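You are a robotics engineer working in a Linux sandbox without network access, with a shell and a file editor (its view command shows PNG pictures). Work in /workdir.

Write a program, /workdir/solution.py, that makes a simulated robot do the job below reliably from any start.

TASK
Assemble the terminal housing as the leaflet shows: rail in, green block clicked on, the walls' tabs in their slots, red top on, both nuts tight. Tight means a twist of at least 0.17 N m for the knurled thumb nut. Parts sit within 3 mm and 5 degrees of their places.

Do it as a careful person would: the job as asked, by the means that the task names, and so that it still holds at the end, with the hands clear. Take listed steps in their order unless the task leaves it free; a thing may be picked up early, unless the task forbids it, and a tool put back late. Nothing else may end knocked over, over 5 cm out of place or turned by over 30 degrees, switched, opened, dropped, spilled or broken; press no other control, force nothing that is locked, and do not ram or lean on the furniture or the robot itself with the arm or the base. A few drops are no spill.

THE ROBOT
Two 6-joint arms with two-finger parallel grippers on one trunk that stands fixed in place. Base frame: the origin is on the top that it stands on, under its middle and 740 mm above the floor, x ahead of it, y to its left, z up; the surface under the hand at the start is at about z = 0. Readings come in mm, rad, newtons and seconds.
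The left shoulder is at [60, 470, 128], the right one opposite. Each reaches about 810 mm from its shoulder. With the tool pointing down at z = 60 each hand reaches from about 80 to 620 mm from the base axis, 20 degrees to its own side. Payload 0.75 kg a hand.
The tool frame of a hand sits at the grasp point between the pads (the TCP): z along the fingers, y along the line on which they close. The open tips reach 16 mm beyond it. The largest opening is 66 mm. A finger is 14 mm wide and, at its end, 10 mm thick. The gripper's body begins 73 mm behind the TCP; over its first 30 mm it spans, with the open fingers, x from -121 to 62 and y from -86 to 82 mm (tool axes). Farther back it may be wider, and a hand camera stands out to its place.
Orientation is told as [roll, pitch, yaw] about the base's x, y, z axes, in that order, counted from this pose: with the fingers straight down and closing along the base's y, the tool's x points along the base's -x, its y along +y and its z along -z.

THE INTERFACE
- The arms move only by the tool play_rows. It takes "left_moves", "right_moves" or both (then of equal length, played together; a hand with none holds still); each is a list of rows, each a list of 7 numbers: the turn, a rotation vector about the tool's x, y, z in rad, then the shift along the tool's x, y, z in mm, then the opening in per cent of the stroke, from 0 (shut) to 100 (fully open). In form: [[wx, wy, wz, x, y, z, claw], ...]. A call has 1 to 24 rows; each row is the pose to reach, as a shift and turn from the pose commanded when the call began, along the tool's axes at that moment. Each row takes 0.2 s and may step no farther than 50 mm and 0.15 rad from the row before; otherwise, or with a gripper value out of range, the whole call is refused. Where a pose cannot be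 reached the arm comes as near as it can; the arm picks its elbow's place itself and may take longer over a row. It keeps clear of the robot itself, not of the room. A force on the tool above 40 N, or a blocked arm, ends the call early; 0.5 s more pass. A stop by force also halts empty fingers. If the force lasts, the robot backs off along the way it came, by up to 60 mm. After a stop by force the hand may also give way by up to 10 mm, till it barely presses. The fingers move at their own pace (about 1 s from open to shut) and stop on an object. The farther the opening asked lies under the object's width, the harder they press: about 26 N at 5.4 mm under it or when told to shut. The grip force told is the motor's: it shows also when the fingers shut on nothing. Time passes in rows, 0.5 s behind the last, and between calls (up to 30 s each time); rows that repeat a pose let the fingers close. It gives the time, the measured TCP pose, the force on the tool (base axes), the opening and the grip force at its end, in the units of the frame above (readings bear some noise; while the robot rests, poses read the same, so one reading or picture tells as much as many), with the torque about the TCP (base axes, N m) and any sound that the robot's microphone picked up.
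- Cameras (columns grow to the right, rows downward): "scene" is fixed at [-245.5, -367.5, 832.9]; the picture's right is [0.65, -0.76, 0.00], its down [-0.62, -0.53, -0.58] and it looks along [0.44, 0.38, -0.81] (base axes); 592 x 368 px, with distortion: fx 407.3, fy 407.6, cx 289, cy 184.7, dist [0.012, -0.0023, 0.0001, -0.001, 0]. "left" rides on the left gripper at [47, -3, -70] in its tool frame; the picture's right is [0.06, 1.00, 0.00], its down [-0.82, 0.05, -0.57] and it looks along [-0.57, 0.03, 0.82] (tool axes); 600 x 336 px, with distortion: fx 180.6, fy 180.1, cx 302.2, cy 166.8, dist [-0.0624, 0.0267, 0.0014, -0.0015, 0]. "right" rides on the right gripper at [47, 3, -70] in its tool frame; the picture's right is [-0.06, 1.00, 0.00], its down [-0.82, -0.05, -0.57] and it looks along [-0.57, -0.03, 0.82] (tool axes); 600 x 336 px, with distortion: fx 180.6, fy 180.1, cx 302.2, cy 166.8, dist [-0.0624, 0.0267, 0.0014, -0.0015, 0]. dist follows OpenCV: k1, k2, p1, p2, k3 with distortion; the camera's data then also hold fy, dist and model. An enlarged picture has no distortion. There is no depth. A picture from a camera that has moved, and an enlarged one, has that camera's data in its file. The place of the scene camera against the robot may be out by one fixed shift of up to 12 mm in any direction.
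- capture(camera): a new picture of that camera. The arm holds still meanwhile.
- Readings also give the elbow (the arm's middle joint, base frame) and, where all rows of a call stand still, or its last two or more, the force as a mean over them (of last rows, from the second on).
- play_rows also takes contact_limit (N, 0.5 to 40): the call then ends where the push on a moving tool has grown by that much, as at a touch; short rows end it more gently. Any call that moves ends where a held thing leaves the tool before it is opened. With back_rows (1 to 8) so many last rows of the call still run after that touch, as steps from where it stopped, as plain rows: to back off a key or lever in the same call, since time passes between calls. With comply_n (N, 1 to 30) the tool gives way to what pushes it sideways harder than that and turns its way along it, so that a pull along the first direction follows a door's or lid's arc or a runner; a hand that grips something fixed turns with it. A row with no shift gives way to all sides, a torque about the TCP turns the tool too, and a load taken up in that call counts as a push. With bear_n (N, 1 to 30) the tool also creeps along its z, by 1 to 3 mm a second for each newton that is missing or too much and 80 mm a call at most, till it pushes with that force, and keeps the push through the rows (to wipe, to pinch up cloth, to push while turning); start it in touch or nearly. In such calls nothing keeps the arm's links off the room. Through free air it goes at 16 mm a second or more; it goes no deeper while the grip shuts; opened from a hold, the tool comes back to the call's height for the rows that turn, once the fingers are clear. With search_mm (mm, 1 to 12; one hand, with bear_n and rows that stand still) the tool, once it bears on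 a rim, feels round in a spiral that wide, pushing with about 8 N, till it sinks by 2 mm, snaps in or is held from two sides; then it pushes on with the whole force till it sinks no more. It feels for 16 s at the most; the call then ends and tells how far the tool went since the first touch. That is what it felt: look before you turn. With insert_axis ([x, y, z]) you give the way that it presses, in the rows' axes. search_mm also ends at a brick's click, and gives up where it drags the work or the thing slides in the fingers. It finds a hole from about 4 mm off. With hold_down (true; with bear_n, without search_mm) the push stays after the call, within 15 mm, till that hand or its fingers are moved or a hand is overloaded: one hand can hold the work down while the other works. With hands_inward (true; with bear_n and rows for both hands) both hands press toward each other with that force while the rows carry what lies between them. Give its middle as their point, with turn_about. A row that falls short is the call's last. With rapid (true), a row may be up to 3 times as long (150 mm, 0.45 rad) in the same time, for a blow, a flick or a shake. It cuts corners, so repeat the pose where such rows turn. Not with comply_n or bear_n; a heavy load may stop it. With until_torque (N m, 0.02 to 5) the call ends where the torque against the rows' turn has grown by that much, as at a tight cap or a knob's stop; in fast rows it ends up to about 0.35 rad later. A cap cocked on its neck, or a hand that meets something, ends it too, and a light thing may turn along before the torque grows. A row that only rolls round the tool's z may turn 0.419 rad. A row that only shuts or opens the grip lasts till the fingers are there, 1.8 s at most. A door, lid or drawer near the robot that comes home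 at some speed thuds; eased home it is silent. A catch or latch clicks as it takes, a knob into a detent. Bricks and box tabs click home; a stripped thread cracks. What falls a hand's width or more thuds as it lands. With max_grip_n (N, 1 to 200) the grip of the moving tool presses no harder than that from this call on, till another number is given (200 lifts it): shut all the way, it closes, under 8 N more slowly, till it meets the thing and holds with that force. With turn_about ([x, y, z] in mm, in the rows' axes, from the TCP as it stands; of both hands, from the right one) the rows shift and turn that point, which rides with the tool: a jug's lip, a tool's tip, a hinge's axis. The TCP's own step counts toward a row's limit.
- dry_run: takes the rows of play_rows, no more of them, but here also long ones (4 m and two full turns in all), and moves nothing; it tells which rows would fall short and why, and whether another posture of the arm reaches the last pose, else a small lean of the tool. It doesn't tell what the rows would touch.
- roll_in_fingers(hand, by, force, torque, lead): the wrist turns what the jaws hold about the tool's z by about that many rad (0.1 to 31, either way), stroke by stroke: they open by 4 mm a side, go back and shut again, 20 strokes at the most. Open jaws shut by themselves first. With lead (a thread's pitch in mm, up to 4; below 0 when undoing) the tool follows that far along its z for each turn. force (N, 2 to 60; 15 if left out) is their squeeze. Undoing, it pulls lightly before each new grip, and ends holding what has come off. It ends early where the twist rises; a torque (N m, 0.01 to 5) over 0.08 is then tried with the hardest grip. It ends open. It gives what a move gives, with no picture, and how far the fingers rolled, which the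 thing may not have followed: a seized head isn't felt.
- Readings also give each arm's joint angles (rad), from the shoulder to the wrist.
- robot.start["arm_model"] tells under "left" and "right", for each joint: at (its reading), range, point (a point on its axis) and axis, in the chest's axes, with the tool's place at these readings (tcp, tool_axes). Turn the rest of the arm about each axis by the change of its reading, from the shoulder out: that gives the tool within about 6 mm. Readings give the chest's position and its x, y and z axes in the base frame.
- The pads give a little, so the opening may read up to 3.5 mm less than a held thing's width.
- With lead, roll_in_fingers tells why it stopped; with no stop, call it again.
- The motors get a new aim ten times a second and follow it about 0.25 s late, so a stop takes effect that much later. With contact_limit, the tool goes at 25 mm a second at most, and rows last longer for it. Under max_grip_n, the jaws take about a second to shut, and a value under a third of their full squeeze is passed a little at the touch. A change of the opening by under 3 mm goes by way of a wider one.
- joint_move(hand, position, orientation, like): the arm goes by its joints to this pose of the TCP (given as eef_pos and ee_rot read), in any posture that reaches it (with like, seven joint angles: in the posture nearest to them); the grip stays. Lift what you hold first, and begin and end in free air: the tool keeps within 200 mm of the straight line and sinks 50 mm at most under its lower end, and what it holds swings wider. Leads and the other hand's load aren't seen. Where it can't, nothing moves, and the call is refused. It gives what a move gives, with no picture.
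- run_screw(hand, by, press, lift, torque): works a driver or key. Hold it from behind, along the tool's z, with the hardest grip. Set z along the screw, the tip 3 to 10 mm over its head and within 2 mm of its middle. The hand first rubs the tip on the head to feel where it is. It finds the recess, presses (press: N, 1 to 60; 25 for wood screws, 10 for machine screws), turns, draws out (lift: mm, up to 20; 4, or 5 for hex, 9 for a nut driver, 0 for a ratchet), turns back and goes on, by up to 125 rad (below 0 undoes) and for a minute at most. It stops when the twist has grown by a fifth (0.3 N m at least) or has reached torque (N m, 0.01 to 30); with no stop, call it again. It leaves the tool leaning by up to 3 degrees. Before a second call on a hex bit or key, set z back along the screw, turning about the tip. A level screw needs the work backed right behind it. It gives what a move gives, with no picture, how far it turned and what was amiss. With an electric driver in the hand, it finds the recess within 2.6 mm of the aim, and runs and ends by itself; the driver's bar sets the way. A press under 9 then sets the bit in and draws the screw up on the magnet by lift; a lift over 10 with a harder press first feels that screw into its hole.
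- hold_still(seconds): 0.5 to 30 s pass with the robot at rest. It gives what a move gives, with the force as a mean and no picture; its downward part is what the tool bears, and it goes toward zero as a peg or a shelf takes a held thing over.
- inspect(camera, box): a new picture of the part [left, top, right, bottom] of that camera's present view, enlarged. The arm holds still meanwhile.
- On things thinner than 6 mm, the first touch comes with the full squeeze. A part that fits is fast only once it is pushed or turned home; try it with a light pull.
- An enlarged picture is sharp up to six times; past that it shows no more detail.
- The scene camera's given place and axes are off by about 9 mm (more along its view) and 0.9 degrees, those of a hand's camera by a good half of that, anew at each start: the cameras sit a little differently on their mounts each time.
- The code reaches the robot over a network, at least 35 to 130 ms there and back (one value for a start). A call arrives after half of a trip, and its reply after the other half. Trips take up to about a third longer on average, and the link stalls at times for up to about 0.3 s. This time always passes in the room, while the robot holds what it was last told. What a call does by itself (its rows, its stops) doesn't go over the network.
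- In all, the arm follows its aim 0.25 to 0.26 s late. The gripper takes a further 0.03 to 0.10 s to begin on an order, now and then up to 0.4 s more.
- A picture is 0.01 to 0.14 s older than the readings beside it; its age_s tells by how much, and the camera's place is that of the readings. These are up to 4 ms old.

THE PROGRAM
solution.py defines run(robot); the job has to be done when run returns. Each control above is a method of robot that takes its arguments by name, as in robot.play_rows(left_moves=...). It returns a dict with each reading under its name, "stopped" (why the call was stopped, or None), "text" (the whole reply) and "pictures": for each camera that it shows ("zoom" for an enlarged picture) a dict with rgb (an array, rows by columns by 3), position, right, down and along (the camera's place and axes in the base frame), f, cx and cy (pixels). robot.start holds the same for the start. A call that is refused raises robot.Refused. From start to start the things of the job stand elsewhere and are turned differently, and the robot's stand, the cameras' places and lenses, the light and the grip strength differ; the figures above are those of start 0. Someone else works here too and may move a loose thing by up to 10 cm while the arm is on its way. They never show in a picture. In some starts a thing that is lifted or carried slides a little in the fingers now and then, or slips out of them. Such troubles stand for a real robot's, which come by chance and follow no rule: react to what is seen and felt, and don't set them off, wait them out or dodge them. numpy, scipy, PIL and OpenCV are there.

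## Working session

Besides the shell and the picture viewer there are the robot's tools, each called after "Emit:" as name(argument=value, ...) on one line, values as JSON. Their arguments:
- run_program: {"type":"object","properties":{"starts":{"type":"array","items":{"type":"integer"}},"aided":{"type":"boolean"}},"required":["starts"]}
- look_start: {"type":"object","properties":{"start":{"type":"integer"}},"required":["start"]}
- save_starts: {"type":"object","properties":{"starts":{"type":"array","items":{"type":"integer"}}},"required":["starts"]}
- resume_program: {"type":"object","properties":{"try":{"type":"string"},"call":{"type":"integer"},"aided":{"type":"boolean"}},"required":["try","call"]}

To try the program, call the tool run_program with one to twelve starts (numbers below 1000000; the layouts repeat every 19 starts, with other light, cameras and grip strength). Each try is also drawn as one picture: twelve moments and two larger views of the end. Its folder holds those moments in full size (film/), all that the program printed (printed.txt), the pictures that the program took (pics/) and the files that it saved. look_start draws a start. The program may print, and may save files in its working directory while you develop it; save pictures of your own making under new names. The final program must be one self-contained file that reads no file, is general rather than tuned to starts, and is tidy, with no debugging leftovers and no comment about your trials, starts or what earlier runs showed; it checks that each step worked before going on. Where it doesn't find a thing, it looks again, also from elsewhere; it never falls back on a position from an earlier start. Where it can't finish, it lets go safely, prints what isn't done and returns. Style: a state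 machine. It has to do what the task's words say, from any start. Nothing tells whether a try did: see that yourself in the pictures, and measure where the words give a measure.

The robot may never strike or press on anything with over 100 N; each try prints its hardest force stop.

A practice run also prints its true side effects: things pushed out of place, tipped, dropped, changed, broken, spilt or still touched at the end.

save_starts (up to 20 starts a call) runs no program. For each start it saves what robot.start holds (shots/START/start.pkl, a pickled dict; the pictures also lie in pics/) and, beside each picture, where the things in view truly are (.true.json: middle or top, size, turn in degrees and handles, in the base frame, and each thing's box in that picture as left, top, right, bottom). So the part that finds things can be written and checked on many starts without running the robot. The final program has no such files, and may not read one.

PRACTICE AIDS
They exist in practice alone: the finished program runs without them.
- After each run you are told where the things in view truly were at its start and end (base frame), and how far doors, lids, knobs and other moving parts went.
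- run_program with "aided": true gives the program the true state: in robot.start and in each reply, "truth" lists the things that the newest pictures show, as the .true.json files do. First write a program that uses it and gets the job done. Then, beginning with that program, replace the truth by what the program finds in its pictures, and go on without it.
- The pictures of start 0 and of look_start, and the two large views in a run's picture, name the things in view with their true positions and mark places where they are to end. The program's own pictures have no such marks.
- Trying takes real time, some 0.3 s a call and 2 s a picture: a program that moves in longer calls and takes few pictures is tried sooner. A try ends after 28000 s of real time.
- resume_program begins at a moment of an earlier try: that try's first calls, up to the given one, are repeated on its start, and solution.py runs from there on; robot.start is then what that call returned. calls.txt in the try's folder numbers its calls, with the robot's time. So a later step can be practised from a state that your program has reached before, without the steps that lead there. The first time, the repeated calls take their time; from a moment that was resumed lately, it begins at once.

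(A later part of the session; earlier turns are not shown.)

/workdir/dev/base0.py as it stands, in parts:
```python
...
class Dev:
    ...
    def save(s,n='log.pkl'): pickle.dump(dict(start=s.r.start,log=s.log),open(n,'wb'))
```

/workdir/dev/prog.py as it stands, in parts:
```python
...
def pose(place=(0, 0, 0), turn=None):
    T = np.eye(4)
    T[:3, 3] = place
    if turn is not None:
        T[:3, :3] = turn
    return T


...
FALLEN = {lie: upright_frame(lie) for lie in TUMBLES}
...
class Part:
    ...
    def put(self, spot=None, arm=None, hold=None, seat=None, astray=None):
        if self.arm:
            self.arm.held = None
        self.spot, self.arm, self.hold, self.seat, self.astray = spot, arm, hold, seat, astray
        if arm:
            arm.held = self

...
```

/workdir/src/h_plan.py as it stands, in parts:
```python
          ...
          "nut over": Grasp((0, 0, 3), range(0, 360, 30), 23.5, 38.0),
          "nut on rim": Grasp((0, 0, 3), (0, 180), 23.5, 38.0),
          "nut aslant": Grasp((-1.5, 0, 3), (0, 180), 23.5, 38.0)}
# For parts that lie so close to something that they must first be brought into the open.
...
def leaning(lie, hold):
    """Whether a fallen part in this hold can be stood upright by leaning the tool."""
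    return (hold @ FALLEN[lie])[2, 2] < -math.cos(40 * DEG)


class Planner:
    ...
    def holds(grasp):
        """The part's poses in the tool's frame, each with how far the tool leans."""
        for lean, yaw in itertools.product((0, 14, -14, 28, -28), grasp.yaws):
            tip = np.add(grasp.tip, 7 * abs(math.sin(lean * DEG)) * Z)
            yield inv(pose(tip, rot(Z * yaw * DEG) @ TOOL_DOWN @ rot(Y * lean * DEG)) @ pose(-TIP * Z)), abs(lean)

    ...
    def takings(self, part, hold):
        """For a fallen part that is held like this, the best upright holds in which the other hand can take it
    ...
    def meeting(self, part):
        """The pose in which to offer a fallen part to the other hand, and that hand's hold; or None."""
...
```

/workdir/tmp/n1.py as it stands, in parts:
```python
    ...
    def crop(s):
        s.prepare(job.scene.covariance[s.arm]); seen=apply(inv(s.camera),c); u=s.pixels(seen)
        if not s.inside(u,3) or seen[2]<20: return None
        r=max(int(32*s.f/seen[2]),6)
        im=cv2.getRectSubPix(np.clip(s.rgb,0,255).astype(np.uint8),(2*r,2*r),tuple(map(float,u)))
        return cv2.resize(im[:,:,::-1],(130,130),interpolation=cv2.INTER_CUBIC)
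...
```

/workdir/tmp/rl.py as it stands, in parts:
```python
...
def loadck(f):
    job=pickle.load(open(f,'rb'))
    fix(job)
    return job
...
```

Emit:
run_program(starts=[151,152,153,154,155])

```text
start 151: the program ran to its end; ended at 1034 s after 589 calls; force stops 0; side effects: none; picture: runs/047_start151/film.png
truly, at the start (base frame, mm): slotted housing base middle [229.0, 22.0, 40.0], turned -99.0 degrees; top hat rail middle [423.0, -336.0, 10.0], turned -157.0 degrees; bent housing wall middle [225.0, 277.0, 32.0], turned -167.0 degrees; bent housing wall middle [402.0, 137.0, 32.0], turned -9.0 degrees; housing top middle [212.0, -259.0, 15.0], turned 46.0 degrees; terminal block middle [411.0, 267.0, 16.0], turned -59.0 degrees; knurled thumb nut middle [106.0, 27.0, 8.0], turned 163.0 degrees; knurled thumb nut middle [401.0, -227.0, 8.0], turned -109.0 degrees; housing leaflet middle [614.0, 109.0, 133.0], turned -89.0 degrees
truly, at the end (base frame, mm): slotted housing base middle [228.0, 24.0, 40.0], turned -99.0 degrees; top hat rail middle [228.0, 24.0, 26.0], turned -99.0 degrees; bent housing wall middle [251.0, 21.0, 40.0], turned 82.0 degrees; bent housing wall middle [206.0, 28.0, 40.0], turned -99.0 degrees; housing top middle [228.0, 24.0, 78.0], turned 81.0 degrees; terminal block middle [228.0, 24.0, 42.0], turned -99.0 degrees; knurled thumb nut middle [220.0, -31.0, 80.0], turned -48.0 degrees; knurled thumb nut middle [237.0, 78.0, 80.0], turned 38.0 degrees
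FETCH: the block is not where it was
A nut is turned with 0.34 N m.
A nut is turned with 0.31 N m.
The housing is assembled and both nuts are tight.

start 152: the program ran to its end; ended at 1047 s after 604 calls; force stops 0; side effects: none; picture: runs/047_start152/film.png
truly, at the start (base frame, mm): slotted housing base middle [231.0, -4.0, 40.0], turned -88.0 degrees; top hat rail middle [231.0, -355.0, 10.0], turned 180.0 degrees; bent housing wall middle [242.0, 253.0, 32.0], turned -73.0 degrees; bent housing wall middle [340.0, 225.0, 32.0], turned 96.0 degrees; housing top middle [319.0, -222.0, 15.0], turned 178.0 degrees; terminal block middle [371.0, -60.0, 16.0], turned -147.0 degrees; knurled thumb nut middle [66.0, -220.0, 8.0], turned -99.0 degrees; knurled thumb nut middle [315.0, -141.0, 8.0], turned -92.0 degrees; housing leaflet middle [595.0, -59.0, 133.0], turned -93.0 degrees
truly, at the end (base frame, mm): slotted housing base middle [229.0, -11.0, 40.0], turned -87.0 degrees; top hat rail middle [229.0, -12.0, 26.0], turned -87.0 degrees; bent housing wall middle [206.0, -13.0, 40.0], turned -87.0 degrees; bent housing wall middle [252.0, -10.0, 40.0], turned 93.0 degrees; housing top middle [229.0, -12.0, 78.0], turned -87.0 degrees; terminal block middle [229.0, -12.0, 42.0], turned -87.0 degrees; knurled thumb nut middle [232.0, -66.0, 80.0], turned 3.0 degrees; knurled thumb nut middle [226.0, 44.0, 80.0], turned 77.0 degrees
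FETCH: the rail is not where it was
FETCH: stopped in row 8 (right hand): the held thing left the tool; the commanded pose is now the measured one
The block slipped from the right hand.
A nut is turned with 0.32 N m.
A nut is turned with 0.32 N m.
The housing is assembled and both nuts are tight.

start 153: the program ran to its end; ended at 1008 s after 588 calls; force stops 0; side effects: none; picture: runs/047_start153/film.png
truly, at the start (base frame, mm): slotted housing base middle [203.0, 6.0, 40.0], turned -70.0 degrees; top hat rail middle [333.0, -182.0, 10.0], turned -118.0 degrees; bent housing wall middle [233.0, 267.0, 32.0], turned -121.0 degrees; bent housing wall middle [429.0, 321.0, 32.0], turned 30.0 degrees; housing top middle [150.0, -238.0, 15.0], turned 28.0 degrees; terminal block middle [389.0, 107.0, 16.0], turned -94.0 degrees; knurled thumb nut middle [426.0, -214.0, 8.0], turned -136.0 degrees; knurled thumb nut middle [326.0, 89.0, 8.0], turned -66.0 degrees; housing leaflet middle [571.0, 27.0, 133.0], turned -94.0 degrees
truly, at the end (base frame, mm): slotted housing base middle [202.0, 5.0, 40.0], turned -71.0 degrees; top hat rail middle [203.0, 6.0, 26.0], turned -71.0 degrees; bent housing wall middle [181.0, -2.0, 40.0], turned -71.0 degrees; bent housing wall middle [224.0, 13.0, 40.0], turned 109.0 degrees; housing top middle [202.0, 4.0, 78.0], turned 109.0 degrees; terminal block middle [203.0, 6.0, 42.0], turned -71.0 degrees; knurled thumb nut middle [221.0, -47.0, 80.0], turned -13.0 degrees; knurled thumb nut middle [184.0, 57.0, 80.0], turned 34.0 degrees
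FETCH: the wall is not where it was
A nut is turned with 0.36 N m.
A nut is turned with 0.33 N m.
The housing is assembled and both nuts are tight.

start 154: the program ran to its end; ended at 923 s after 533 calls; force stops 0; side effects: none; picture: runs/047_start154/film.png
truly, at the start (base frame, mm): slotted housing base middle [305.0, 71.0, 40.0], turned -95.0 degrees; top hat rail middle [502.0, -141.0, 10.0], turned -173.0 degrees; bent housing wall middle [154.0, 265.0, 32.0], turned 144.0 degrees; bent housing wall middle [391.0, 398.0, 32.0], turned 115.0 degrees; housing top middle [188.0, -236.0, 15.0], turned 5.0 degrees; terminal block middle [372.0, 247.0, 16.0], turned -76.0 degrees; knurled thumb nut middle [101.0, 14.0, 8.0], turned -18.0 degrees; knurled thumb nut middle [201.0, 12.0, 8.0], turned 110.0 degrees; housing leaflet middle [598.0, 128.0, 133.0], turned -98.0 degrees
truly, at the end (base frame, mm): slotted housing base middle [303.0, 74.0, 40.0], turned -96.0 degrees; top hat rail middle [302.0, 74.0, 26.0], turned -96.0 degrees; bent housing wall middle [326.0, 71.0, 40.0], turned 84.0 degrees; bent housing wall middle [280.0, 76.0, 40.0], turned -96.0 degrees; housing top middle [302.0, 73.0, 78.0], turned 84.0 degrees; terminal block middle [302.0, 74.0, 42.0], turned -96.0 degrees; knurled thumb nut middle [309.0, 128.0, 80.0], turned 98.0 degrees; knurled thumb nut middle [297.0, 19.0, 80.0], turned 1.0 degrees; housing leaflet middle [598.0, 128.0, 133.0], turned -98.0 degrees
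A nut is turned with 0.25 N m.
A nut is turned with 0.35 N m.
The housing is assembled and both nuts are tight.

start 155: the program ran to its end; ended at 965 s after 571 calls; force stops 0; side effects: none; picture: runs/047_start155/film.png
truly, at the start (base frame, mm): slotted housing base middle [179.0, -10.0, 40.0], turned -106.0 degrees; top hat rail middle [432.0, -305.0, 10.0], turned -54.0 degrees; bent housing wall middle [318.0, 97.0, 32.0], turned 105.0 degrees; bent housing wall middle [313.0, 301.0, 32.0], turned -64.0 degrees; housing top middle [182.0, -282.0, 15.0], turned -32.0 degrees; terminal block middle [124.0, 271.0, 16.0], turned -77.0 degrees; knurled thumb nut middle [291.0, -112.0, 8.0], turned 87.0 degrees; knurled thumb nut middle [83.0, 146.0, 8.0], turned -50.0 degrees; housing leaflet middle [545.0, -4.0, 133.0], turned -91.0 degrees
truly, at the end (base frame, mm): slotted housing base middle [179.0, -7.0, 40.0], turned -105.0 degrees; top hat rail middle [178.0, -6.0, 26.0], turned 75.0 degrees; bent housing wall middle [201.0, -12.0, 40.0], turned 75.0 degrees; bent housing wall middle [157.0, 0.0, 40.0], turned -105.0 degrees; housing top middle [179.0, -6.0, 78.0], turned 75.0 degrees; knurled thumb nut middle [165.0, -60.0, 80.0], turned -138.0 degrees; knurled thumb nut middle [193.0, 46.0, 80.0], turned 76.0 degrees
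A nut is turned with 0.33 N m.
A nut is turned with 0.34 N m.
The housing is assembled and both nuts are tight.
```

Emit:
run_program(starts=[156,157,158,159,160])

```text
start 156: the program ran to its end; ended at 1311 s after 709 calls; force stops 0; side effects: none; picture: runs/048_start156/film.png
truly, at the start (base frame, mm): slotted housing base middle [249.0, -13.0, 40.0], turned -74.0 degrees; top hat rail middle [288.0, -228.0, 10.0], turned -75.0 degrees; bent housing wall middle [226.0, 210.0, 32.0], turned -105.0 degrees; bent housing wall middle [397.0, 232.0, 32.0], turned -21.0 degrees; housing top middle [108.0, -309.0, 15.0], turned -126.0 degrees; terminal block middle [97.0, 170.0, 16.0], turned -158.0 degrees; knurled thumb nut middle [307.0, 139.0, 8.0], turned 62.0 degrees; knurled thumb nut middle [60.0, -94.0, 8.0], turned 123.0 degrees; housing leaflet middle [568.0, -130.0, 133.0], turned -87.0 degrees
truly, at the end (base frame, mm): slotted housing base middle [247.0, -17.0, 40.0], turned -73.0 degrees; top hat rail middle [247.0, -17.0, 26.0], turned -73.0 degrees; bent housing wall middle [269.0, -10.0, 40.0], turned 107.0 degrees; bent housing wall middle [225.0, -24.0, 40.0], turned -73.0 degrees; housing top middle [247.0, -18.0, 78.0], turned 107.0 degrees; knurled thumb nut middle [263.0, -70.0, 80.0], turned 70.0 degrees; knurled thumb nut middle [231.0, 35.0, 80.0], turned -163.0 degrees; housing leaflet middle [568.0, -130.0, 133.0], turned -87.0 degrees
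FETCH: the rail is not where it was
BRING: the top cannot be seated as it is held
FETCH: stopped in row 10 (left hand): the held thing left the tool; the commanded pose is now the measured one
The nut slipped from the left hand.
FETCH: stopped in row 10 (left hand): the held thing left the tool; the commanded pose is now the measured one
The nut slipped from the left hand.
A nut is turned with 0.32 N m.
A nut is turned with 0.31 N m.
The housing is assembled and both nuts are tight.

start 157: the program ran to its end; ended at 909 s after 520 calls; force stops 0; side effects: none; picture: runs/048_start157/film.png
truly, at the start (base frame, mm): slotted housing base middle [270.0, -66.0, 40.0], turned 88.0 degrees; top hat rail middle [242.0, -323.0, 10.0], turned -44.0 degrees; bent housing wall middle [112.0, 241.0, 32.0], turned -101.0 degrees; bent housing wall middle [349.0, 162.0, 32.0], turned -49.0 degrees; housing top middle [54.0, -267.0, 15.0], turned 33.0 degrees; terminal block middle [389.0, -164.0, 16.0], turned 34.0 degrees; knurled thumb nut middle [348.0, -241.0, 8.0], turned 152.0 degrees; knurled thumb nut middle [113.0, -117.0, 8.0], turned 53.0 degrees; housing leaflet middle [564.0, -28.0, 133.0], turned -89.0 degrees
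truly, at the end (base frame, mm): slotted housing base middle [270.0, -67.0, 40.0], turned 88.0 degrees; top hat rail middle [270.0, -68.0, 26.0], turned 88.0 degrees; bent housing wall middle [293.0, -68.0, 40.0], turned 88.0 degrees; bent housing wall middle [247.0, -66.0, 40.0], turned -92.0 degrees; housing top middle [269.0, -68.0, 78.0], turned 88.0 degrees; terminal block middle [270.0, -68.0, 42.0], turned 88.0 degrees; knurled thumb nut middle [272.0, -12.0, 80.0], turned -51.0 degrees; knurled thumb nut middle [268.0, -122.0, 80.0], turned 164.0 degrees
A nut is turned with 0.32 N m.
A nut is turned with 0.31 N m.
The housing is assembled and both nuts are tight.

start 158: the program ran to its end; ended at 1196 s after 640 calls; force stops 0; side effects: none; picture: runs/048_start158/film.png
truly, at the start (base frame, mm): slotted housing base middle [261.0, 63.0, 40.0], turned 158.0 degrees; top hat rail middle [413.0, -76.0, 10.0], turned -170.0 degrees; bent housing wall middle [263.0, 239.0, 32.0], turned -123.0 degrees; bent housing wall middle [432.0, 436.0, 32.0], turned -71.0 degrees; housing top middle [137.0, -235.0, 15.0], turned -166.0 degrees; terminal block middle [491.0, 189.0, 16.0], turned -42.0 degrees; knurled thumb nut middle [193.0, -119.0, 8.0], turned 33.0 degrees; knurled thumb nut middle [493.0, -186.0, 8.0], turned 177.0 degrees; housing leaflet middle [680.0, 122.0, 133.0], turned -89.0 degrees
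truly, at the end (base frame, mm): slotted housing base middle [259.0, 66.0, 40.0], turned 159.0 degrees; top hat rail middle [259.0, 66.0, 26.0], turned -21.0 degrees; bent housing wall middle [267.0, 88.0, 40.0], turned 159.0 degrees; bent housing wall middle [250.0, 45.0, 40.0], turned -21.0 degrees; housing top middle [259.0, 65.0, 78.0], turned 159.0 degrees; terminal block middle [259.0, 66.0, 42.0], turned -21.0 degrees; knurled thumb nut middle [208.0, 86.0, 80.0], turned 85.0 degrees; knurled thumb nut middle [310.0, 46.0, 80.0], turned -51.0 degrees
A nut is turned with 0.35 N m.
FETCH: stopped in row 8 (left hand): the held thing left the tool; the commanded pose is now the measured one
The nut slipped from the left hand.
A nut is turned with 0.29 N m.
The housing is assembled and both nuts are tight.

start 159: the program ran to its end; ended at 1094 s after 634 calls; force stops 0; side effects: none; picture: runs/048_start159/film.png
truly, at the start (base frame, mm): slotted housing base middle [141.0, 47.0, 40.0], turned 90.0 degrees; top hat rail middle [189.0, -139.0, 10.0], turned 162.0 degrees; bent housing wall middle [99.0, 284.0, 32.0], turned 94.0 degrees; bent housing wall middle [303.0, 287.0, 32.0], turned 137.0 degrees; housing top middle [296.0, -294.0, 15.0], turned -94.0 degrees; terminal block middle [270.0, 169.0, 16.0], turned 106.0 degrees; knurled thumb nut middle [328.0, -22.0, 8.0], turned -76.0 degrees; knurled thumb nut middle [376.0, 44.0, 8.0], turned 40.0 degrees; housing leaflet middle [517.0, -46.0, 133.0], turned -90.0 degrees
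truly, at the end (base frame, mm): slotted housing base middle [141.0, 47.0, 40.0], turned 90.0 degrees; top hat rail middle [141.0, 47.0, 26.0], turned -90.0 degrees; bent housing wall middle [119.0, 46.0, 40.0], turned -90.0 degrees; bent housing wall middle [164.0, 47.0, 40.0], turned 90.0 degrees; housing top middle [142.0, 47.0, 78.0], turned -90.0 degrees; terminal block middle [141.0, 47.0, 42.0], turned 90.0 degrees; knurled thumb nut middle [141.0, -8.0, 80.0], turned 86.0 degrees; knurled thumb nut middle [141.0, 102.0, 80.0], turned -82.0 degrees
A nut is turned with 0.27 N m.
FETCH: stopped in row 10 (left hand): the held thing left the tool; the commanded pose is now the measured one
The nut slipped from the left hand.
A nut is turned with 0.45 N m.
The housing is assembled and both nuts are tight.

start 160: the program ran to its end; ended at 1143 s after 636 calls; force stops 0; side effects: none; picture: runs/048_start160/film.png
truly, at the start (base frame, mm): slotted housing base middle [280.0, -41.0, 40.0], turned -101.0 degrees; top hat rail middle [326.0, -310.0, 10.0], turned 110.0 degrees; bent housing wall middle [123.0, 149.0, 32.0], turned 2.0 degrees; bent housing wall middle [325.0, 245.0, 32.0], turned 172.0 degrees; housing top middle [88.0, -144.0, 15.0], turned 2.0 degrees; terminal block middle [415.0, 24.0, 16.0], turned 132.0 degrees; knurled thumb nut middle [81.0, -261.0, 8.0], turned -81.0 degrees; knurled thumb nut middle [406.0, -195.0, 8.0], turned -55.0 degrees; housing leaflet middle [612.0, -97.0, 133.0], turned -87.0 degrees
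truly, at the end (base frame, mm): slotted housing base middle [280.0, -40.0, 40.0], turned -102.0 degrees; top hat rail middle [280.0, -39.0, 26.0], turned 78.0 degrees; bent housing wall middle [259.0, -35.0, 40.0], turned -102.0 degrees; bent housing wall middle [303.0, -45.0, 40.0], turned 78.0 degrees; housing top middle [280.0, -41.0, 78.0], turned 78.0 degrees; terminal block middle [280.0, -39.0, 42.0], turned 78.0 degrees; knurled thumb nut middle [269.0, -94.0, 80.0], turned 23.0 degrees; knurled thumb nut middle [291.0, 14.0, 80.0], turned -11.0 degrees
A nut is turned with 0.31 N m.
FETCH: stopped in row 10 (right hand): the held thing left the tool; the commanded pose is now the measured one
The nut slipped from the right hand.
HAND_OVER: the hands find no way to turn the nut over
HAND_OVER: the hands find no way to turn the nut over
A nut is turned with 0.26 N m.
The housing is assembled and both nuts are tight.
```

```bash
cd /workdir; cat tmp/chk.py; cat > tmp/end047.txt <<'E'
151 slotted housing base middle [228.0, 24.0, 40.0], turned -99.0 degrees; top hat rail middle [228.0, 24.0, 26.0], turned -99.0 degrees; bent housing wall middle [251.0, 21.0, 40.0], turned 82.0 degrees; bent housing wall middle [206.0, 28.0, 40.0], turned -99.0 degrees; housing top middle [228.0, 24.0, 78.0], turned 81.0 degrees; terminal block middle [228.0, 24.0, 42.0], turned -99.0 degrees; knurled thumb nut middle [220.0, -31.0, 80.0], turned -48.0 degrees; knurled thumb nut middle [237.0, 78.0, 80.0], turned 38.0 degrees
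152 slotted housing base middle [229.0, -11.0, 40.0], turned -87.0 degrees; top hat rail middle [229.0, -12.0, 26.0], turned -87.0 degrees; bent housing wall middle [206.0, -13.0, 40.0], turned -87.0 degrees; bent housing wall middle [252.0, -10.0, 40.0], turned 93.0 degrees; housing top middle [229.0, -12.0, 78.0], turned -87.0 degrees; terminal block middle [229.0, -12.0, 42.0], turned -87.0 degrees; knurled thumb nut middle [232.0, -66.0, 80.0], turned 3.0 degrees; knurled thumb nut middle [226.0, 44.0, 80.0], turned 77.0 degrees
153 slotted housing base middle [202.0, 5.0, 40.0], turned -71.0 degrees; top hat rail middle [203.0, 6.0, 26.0], turned -71.0 degrees; bent housing wall middle [181.0, -2.0, 40.0], turned -71.0 degrees; bent housing wall middle [224.0, 13.0, 40.0], turned 109.0 degrees; housing top middle [202.0, 4.0, 78.0], turned 109.0 degrees; terminal block middle [203.0, 6.0, 42.0], turned -71.0 degrees; knurled thumb nut middle [221.0, -47.0, 80.0], turned -13.0 degrees; knurled thumb nut middle [184.0, 57.0, 80.0], turned 34.0 degrees
154 slotted housing base middle [303.0, 74.0, 40.0], turned -96.0 degrees; top hat rail middle [302.0, 74.0, 26.0], turned -96.0 degrees; bent housing wall middle [326.0, 71.0, 40.0], turned 84.0 degrees; bent housing wall middle [280.0, 76.0, 40.0], turned -96.0 degrees; housing top middle [302.0, 73.0, 78.0], turned 84.0 degrees; terminal block middle [302.0, 74.0, 42.0], turned -96.0 degrees; knurled thumb nut middle [309.0, 128.0, 80.0], turned 98.0 degrees; knurled thumb nut middle [297.0, 19.0, 80.0], turned 1.0 degrees
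155 slotted housing base middle [179.0, -7.0, 40.0], turned -105.0 degrees; top hat rail middle [178.0, -6.0, 26.0], turned 75.0 degrees; bent housing wall middle [201.0, -12.0, 40.0], turned 75.0 degrees; bent housing wall middle [157.0, 0.0, 40.0], turned -105.0 degrees; housing top middle [179.0, -6.0, 78.0], turned 75.0 degrees; knurled thumb nut middle [165.0, -60.0, 80.0], turned -138.0 degrees; knurled thumb nut middle [193.0, 46.0, 80.0], turned 76.0 degrees
156 slotted housing base middle [247.0, -17.0, 40.0], turned -73.0 degrees; top hat rail middle [247.0, -17.0, 26.0], turned -73.0 degrees; bent housing wall middle [269.0, -10.0, 40.0], turned 107.0 degrees; bent housing wall middle [225.0, -24.0, 40.0], turned -73.0 degrees; housing top middle [247.0, -18.0, 78.0], turned 107.0 degrees; knurled thumb nut middle [263.0, -70.0, 80.0], turned 70.0 degrees; knurled thumb nut middle [231.0, 35.0, 80.0], turned -163.0 degrees
157 slotted housing base middle [270.0, -67.0, 40.0], turned 88.0 degrees; top hat rail middle [270.0, -68.0, 26.0], turned 88.0 degrees; bent housing wall middle [293.0, -68.0, 40.0], turned 88.0 degrees; bent housing wall middle [247.0, -66.0, 40.0], turned -92.0 degrees; housing top middle [269.0, -68.0, 78.0], turned 88.0 degrees; terminal block middle [270.0, -68.0, 42.0], turned 88.0 degrees; knurled thumb nut middle [272.0, -12.0, 80.0], turned -51.0 degrees; knurled thumb nut middle [268.0, -122.0, 80.0], turned 164.0 degrees
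158 slotted housing base middle [259.0, 66.0, 40.0], turned 159.0 degrees; top hat rail middle [259.0, 66.0, 26.0], turned -21.0 degrees; bent housing wall middle [267.0, 88.0, 40.0], turned 159.0 degrees; bent housing wall middle [250.0, 45.0, 40.0], turned -21.0 degrees; housing top middle [259.0, 65.0, 78.0], turned 159.0 degrees; terminal block middle [259.0, 66.0, 42.0], turned -21.0 degrees; knurled thumb nut middle [208.0, 86.0, 80.0], turned 85.0 degrees; knurled thumb nut middle [310.0, 46.0, 80.0], turned -51.0 degrees
159 slotted housing base middle [141.0, 47.0, 40.0], turned 90.0 degrees; top hat rail middle [141.0, 47.0, 26.0], turned -90.0 degrees; bent housing wall middle [119.0, 46.0, 40.0], turned -90.0 degrees; bent housing wall middle [164.0, 47.0, 40.0], turned 90.0 degrees; housing top middle [142.0, 47.0, 78.0], turned -90.0 degrees; terminal block middle [141.0, 47.0, 42.0], turned 90.0 degrees; knurled thumb nut middle [141.0, -8.0, 80.0], turned 86.0 degrees; knurled thumb nut middle [141.0, 102.0, 80.0], turned -82.0 degrees
160 slotted housing base middle [280.0, -40.0, 40.0], turned -102.0 degrees; top hat rail middle [280.0, -39.0, 26.0], turned 78.0 degrees; bent housing wall middle [259.0, -35.0, 40.0], turned -102.0 degrees; bent housing wall middle [303.0, -45.0, 40.0], turned 78.0 degrees; housing top middle [280.0, -41.0, 78.0], turned 78.0 degrees; terminal block middle [280.0, -39.0, 42.0], turned 78.0 degrees; knurled thumb nut middle [269.0, -94.0, 80.0], turned 23.0 degrees; knurled thumb nut middle [291.0, 14.0, 80.0], turned -11.0 degrees
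E
python3 tmp/chk.py tmp/end047.txt
python3 - <<'E'
from PIL import Image
import glob
fs=sorted(glob.glob('/workdir/runs/04[78]_start*/film.png'))
o=Image.new('RGB',(4*480,3*300))
for k,f in enumerate(fs):
    i=Image.open(f).convert('RGB'); o.paste(i.crop((0,600,640,1000)).resize((480,300)),((k%4)*480,(k//4)*300))
o.save('/workdir/tmp/v.png')
E
```

```text
import re,sys,math,numpy as np
WANT={'top hat rail':((0,0),26),'terminal block':((0,0),42),'bent housing wall':((0,22.7),40),'housing top':((0,0),78),'knurled thumb nut':((55,0),80)}
for line in open(sys.argv[1]):
    if not line.strip(): continue
    name,line=line.split(' ',1)
    th=[(m[0].strip(),np.array(eval(m[1])),float(m[2])) for m in re.findall(r'([a-z ]+?) middle (\[.*?\]), turned (\S+) degrees',line)]
    _,b,by=th[0]; c,s=math.cos(math.radians(by)),math.sin(math.radians(by)); w=0;wa=0;n=0
    for k,p,y in th[1:]:
        if k not in WANT: continue
        d=p-b; loc=np.abs([c*d[0]+s*d[1],-s*d[0]+c*d[1]]); e=np.linalg.norm([*(loc-WANT[k][0]),p[2]-WANT[k][1]])
        a=0 if 'nut' in k else abs((y-by+90)%180-90); w=max(w,e); wa=max(wa,a); n+=1
    print(name,'parts listed',n,'worst mm %.1f deg %.0f'%(w,wa))
151 parts listed 7 worst mm 0.9 deg 1
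152 parts listed 7 worst mm 1.0 deg 0
153 parts listed 7 worst mm 1.4 deg 0
154 parts listed 7 worst mm 1.4 deg 0
155 parts listed 6 worst mm 1.4 deg 0
156 parts listed 6 worst mm 1.0 deg 0
157 parts listed 7 worst mm 1.4 deg 0
158 parts listed 7 worst mm 1.0 deg 0
159 parts listed 7 worst mm 1.2 deg 0
160 parts listed 7 worst mm 1.2 deg 0
```

View /workdir/tmp/v.png

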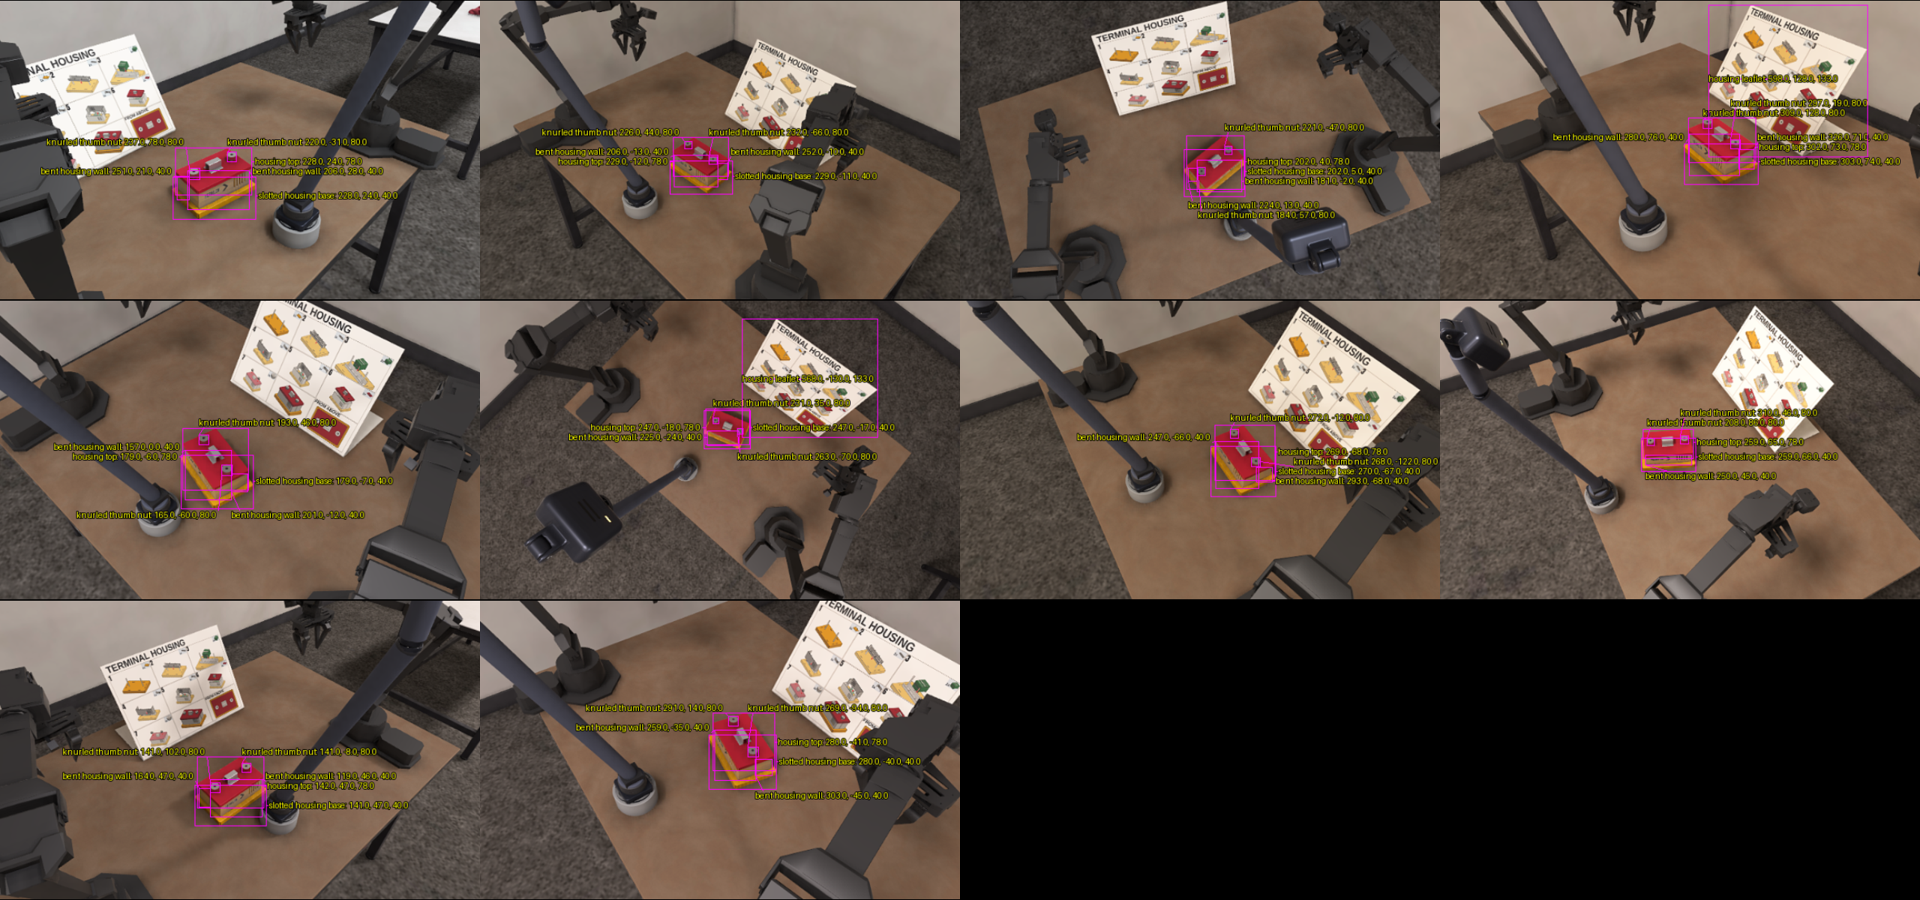

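```bash
cd /workdir; python3 - <<'E'
import glob,cv2,numpy as np
rows=[]
for r in ('047_start155','048_start156'):
    fs=sorted(glob.glob(f'runs/{r}/pics/*_zoom.png')); sc=[]
    for f in fs:
        im=cv2.imread(f); h=cv2.cvtColor(im,cv2.COLOR_BGR2HSV)
        g=((h[...,0]>45)&(h[...,0]<85)&(h[...,1]>90)).sum(); y=((h[...,0]>15)&(h[...,0]<32)&(h[...,1]>170)).sum()
        if g>1500 and y>8000: sc.append(f)
    print(r,[f[-12:-9] for f in sc])
    pick=[sc[int(k*(len(sc)-1))] for k in (.45,.7,1)]
    rows.append(np.hstack([cv2.resize(cv2.imread(f),(600,336)) for f in pick]))
cv2.imwrite('tmp/v.png',np.vstack(rows))
E
cat > tmp/r5.py <<'E'
from rl import *
import time
job=loadck('runs/043_start149/ck_569_CHOOSE.pkl'); pl=job.planner
nut=[p for p in job.scene.parts if p.kind=='nut' and not p.done][0]
for lie in ('nut over','nut on rim','nut aslant'):
    nut.lie=lie
    for arm in job.scene.arms:
        out=[]
        for k,(hold,lean) in enumerate(pl.holds(nut.grasp)):
            if lie=='nut over' and k%12: continue
            nut.put(arm=arm,hold=hold)
            t=pl.takings(nut,hold)
            out.append((lean,'lean' if leaning(lie,hold) else len(t),sum(pl.meeting(nut) is not None for _ in range(2)) if t else '-'))
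        print(lie,arm.name,out,flush=True)
E
time python3 tmp/r5.py
```

```text
047_start155 ['006', '139', '140', '142', '143', '154', '155', '171', '175', '178', '194', '198', '207', '214', '215', '232', '236', '237', '239', '240', '253', '254', '259', '260']
048_start156 ['053', '224', '225', '228', '229', '242', '243', '256', '257', '261', '262', '264', '265', '275', '276', '282', '283', '302', '306', '307', '309', '310', '320', '321', '326', '327']
nut over left [(0, 4, 2), (14, 4, 2), (14, 4, 2), (28, 4, 2), (28, 4, 2)]
nut over right [(0, 4, 2), (14, 4, 2), (14, 4, 2), (28, 4, 2), (28, 4, 2)]
nut on rim left [(0, 0, '-'), (0, 0, '-'), (14, 0, '-'), (14, 2, 2), (14, 2, 2), (14, 0, '-'), (28, 0, '-'), (28, 4, 2), (28, 4, 2), (28, 0, '-')]
nut on rim right [(0, 0, '-'), (0, 0, '-'), (14, 0, '-'), (14, 2, 2), (14, 2, 2), (14, 0, '-'), (28, 0, '-'), (28, 4, 2), (28, 4, 2), (28, 0, '-')]
nut aslant left [(0, 0, '-'), (0, 0, '-'), (14, 'lean', '-'), (14, 0, '-'), (14, 0, '-'), (14, 'lean', '-'), (28, 'lean', '-'), (28, 0, '-'), (28, 0, '-'), (28, 'lean', '-')]
nut aslant right [(0, 0, '-'), (0, 0, '-'), (14, 'lean', '-'), (14, 0, '-'), (14, 0, '-'), (14, 'lean', '-'), (28, 'lean', '-'), (28, 0, '-'), (28, 0, '-'), (28, 'lean', '-')]
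real	2m19.360s
user	2m15.331s
sys	0m1.168s
```

View /workdir/tmp/v.png

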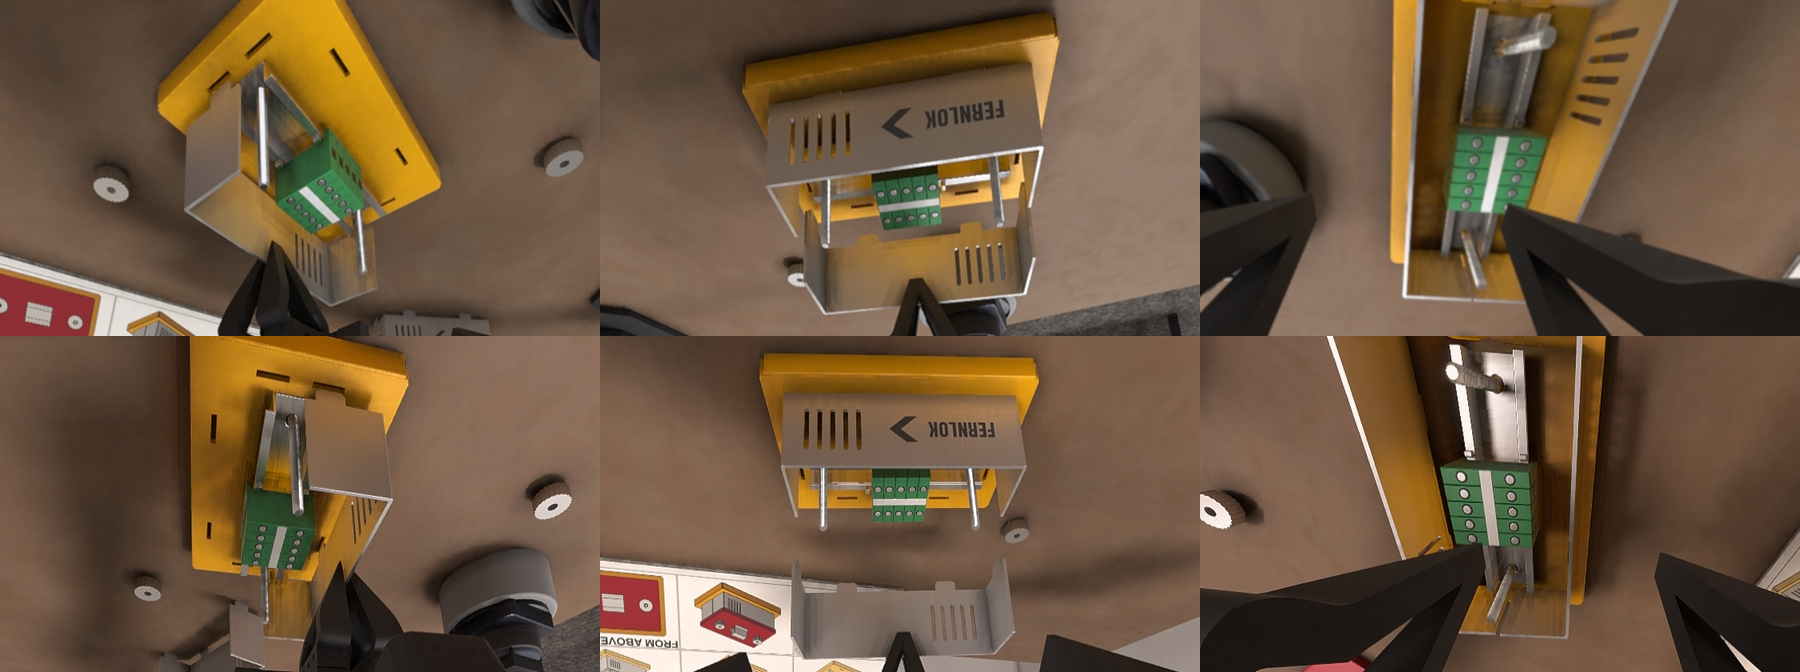

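```bash
cd /workdir; cat > tmp/r6.py <<'E'
from rl import *
job=loadck('runs/043_start149/ck_569_CHOOSE.pkl'); pl=job.planner
for lie in FALLEN:
    part=next(p for p in job.scene.parts if lie.startswith(p.kind)); part.lie=lie
    out=[]
    for k,(hold,lean) in enumerate(pl.holds(part.grasp)):
        if lie=='nut over' and k%12: continue
        t=pl.takings(part,hold)
        rob=np.mean([bool(pl.takings(part,pose((x,0,z))@hold)) for x in (-1.5,0,1.5) for z in (-1.5,0,1.5)]) if t else 0
        out.append(f"{lean}:"+('L' if leaning(lie,hold) else f'{len(t)}/{t[0][0]:.1f}/{rob:.1f}' if t else '-'))
    print(lie,' '.join(out),flush=True)
E
python3 tmp/r6.py; python3 - <<'E'
import glob,cv2,numpy as np
calls=[l.split() for l in open('/workdir/runs/048_start160/calls.txt')]
fs=sorted(glob.glob('/workdir/runs/048_start160/pics/*_zoom.png'))[-52:-22]
ims=[cv2.putText(cv2.resize(cv2.imread(f),(320,180)),f[-12:-9],(4,16),0,.6,(0,255,0),2) for f in fs]
cv2.imwrite('/workdir/tmp/v.png',np.vstack([np.hstack(ims[k:k+5]) for k in range(0,30,5)]))
E
```

```text
rail over 0:4/-2.4/1.0 0:4/-2.4/1.0 14:4/-2.4/1.0 14:4/-2.4/1.0 14:4/-2.4/1.0 14:4/-2.4/1.0 28:4/-2.4/1.0 28:4/-2.3/1.0 28:4/-2.3/1.0 28:4/-2.4/1.0
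block over 0:4/-2.4/1.0 0:4/-2.4/1.0 0:4/-2.4/1.0 0:4/-2.4/1.0 14:4/-2.4/1.0 14:4/-2.4/1.0 14:4/-2.4/1.0 14:4/-2.4/1.0 14:4/-2.4/1.0 14:4/-2.4/1.0 14:4/-2.4/1.0 14:4/-2.4/1.0 28:4/-2.4/1.0 28:4/-2.4/1.0 28:4/-2.4/1.0 28:4/-2.4/1.0 28:4/-2.4/1.0 28:4/-2.4/1.0 28:4/-2.4/1.0 28:4/-2.4/1.0
block on side 0:4/-2.4/1.0 0:4/-1.5/1.0 14:4/-2.4/1.0 14:- 14:2/-1.7/1.0 14:4/-2.4/1.0 28:4/-2.4/1.0 28:- 28:- 28:4/-2.4/1.0
block on end 0:4/-1.2/1.0 0:4/-2.4/1.0 14:- 14:4/-2.4/1.0 14:4/-2.4/1.0 14:2/-2.2/1.0 28:- 28:4/-2.4/1.0 28:4/-2.4/1.0 28:-
wall over 0:4/-2.4/1.0 0:4/-2.4/1.0 14:4/-2.4/1.0 14:4/-2.4/1.0 14:4/-2.4/1.0 14:4/-2.4/1.0 28:4/-2.4/1.0 28:4/-2.4/1.0 28:4/-2.4/1.0 28:4/-2.4/1.0
wall on back 0:4/-2.4/1.0 0:4/-2.4/1.0 14:4/-2.4/1.0 14:4/-2.4/1.0 14:4/-2.4/1.0 14:4/-2.4/1.0 28:4/-2.4/1.0 28:4/-2.4/1.0 28:4/-2.4/1.0 28:4/-2.4/1.0
wall on ends 0:4/-2.4/1.0 0:4/-2.4/1.0 14:4/-2.4/1.0 14:4/-1.4/1.0 14:4/-1.4/1.0 14:4/-2.4/1.0 28:4/-2.4/1.0 28:2/1.1/1.0 28:2/1.1/1.0 28:4/-2.4/1.0
nut over 0:4/-2.4/1.0 14:4/-2.4/1.0 14:4/-2.4/1.0 28:4/-2.3/1.0 28:4/-2.3/1.0
nut on rim 0:- 0:- 14:- 14:2/-0.9/0.7 14:2/-0.9/0.7 14:- 28:- 28:4/-1.6/1.0 28:4/-1.6/1.0 28:-
nut aslant 0:- 0:- 14:L 14:- 14:- 14:L 28:L 28:- 28:- 28:L
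```

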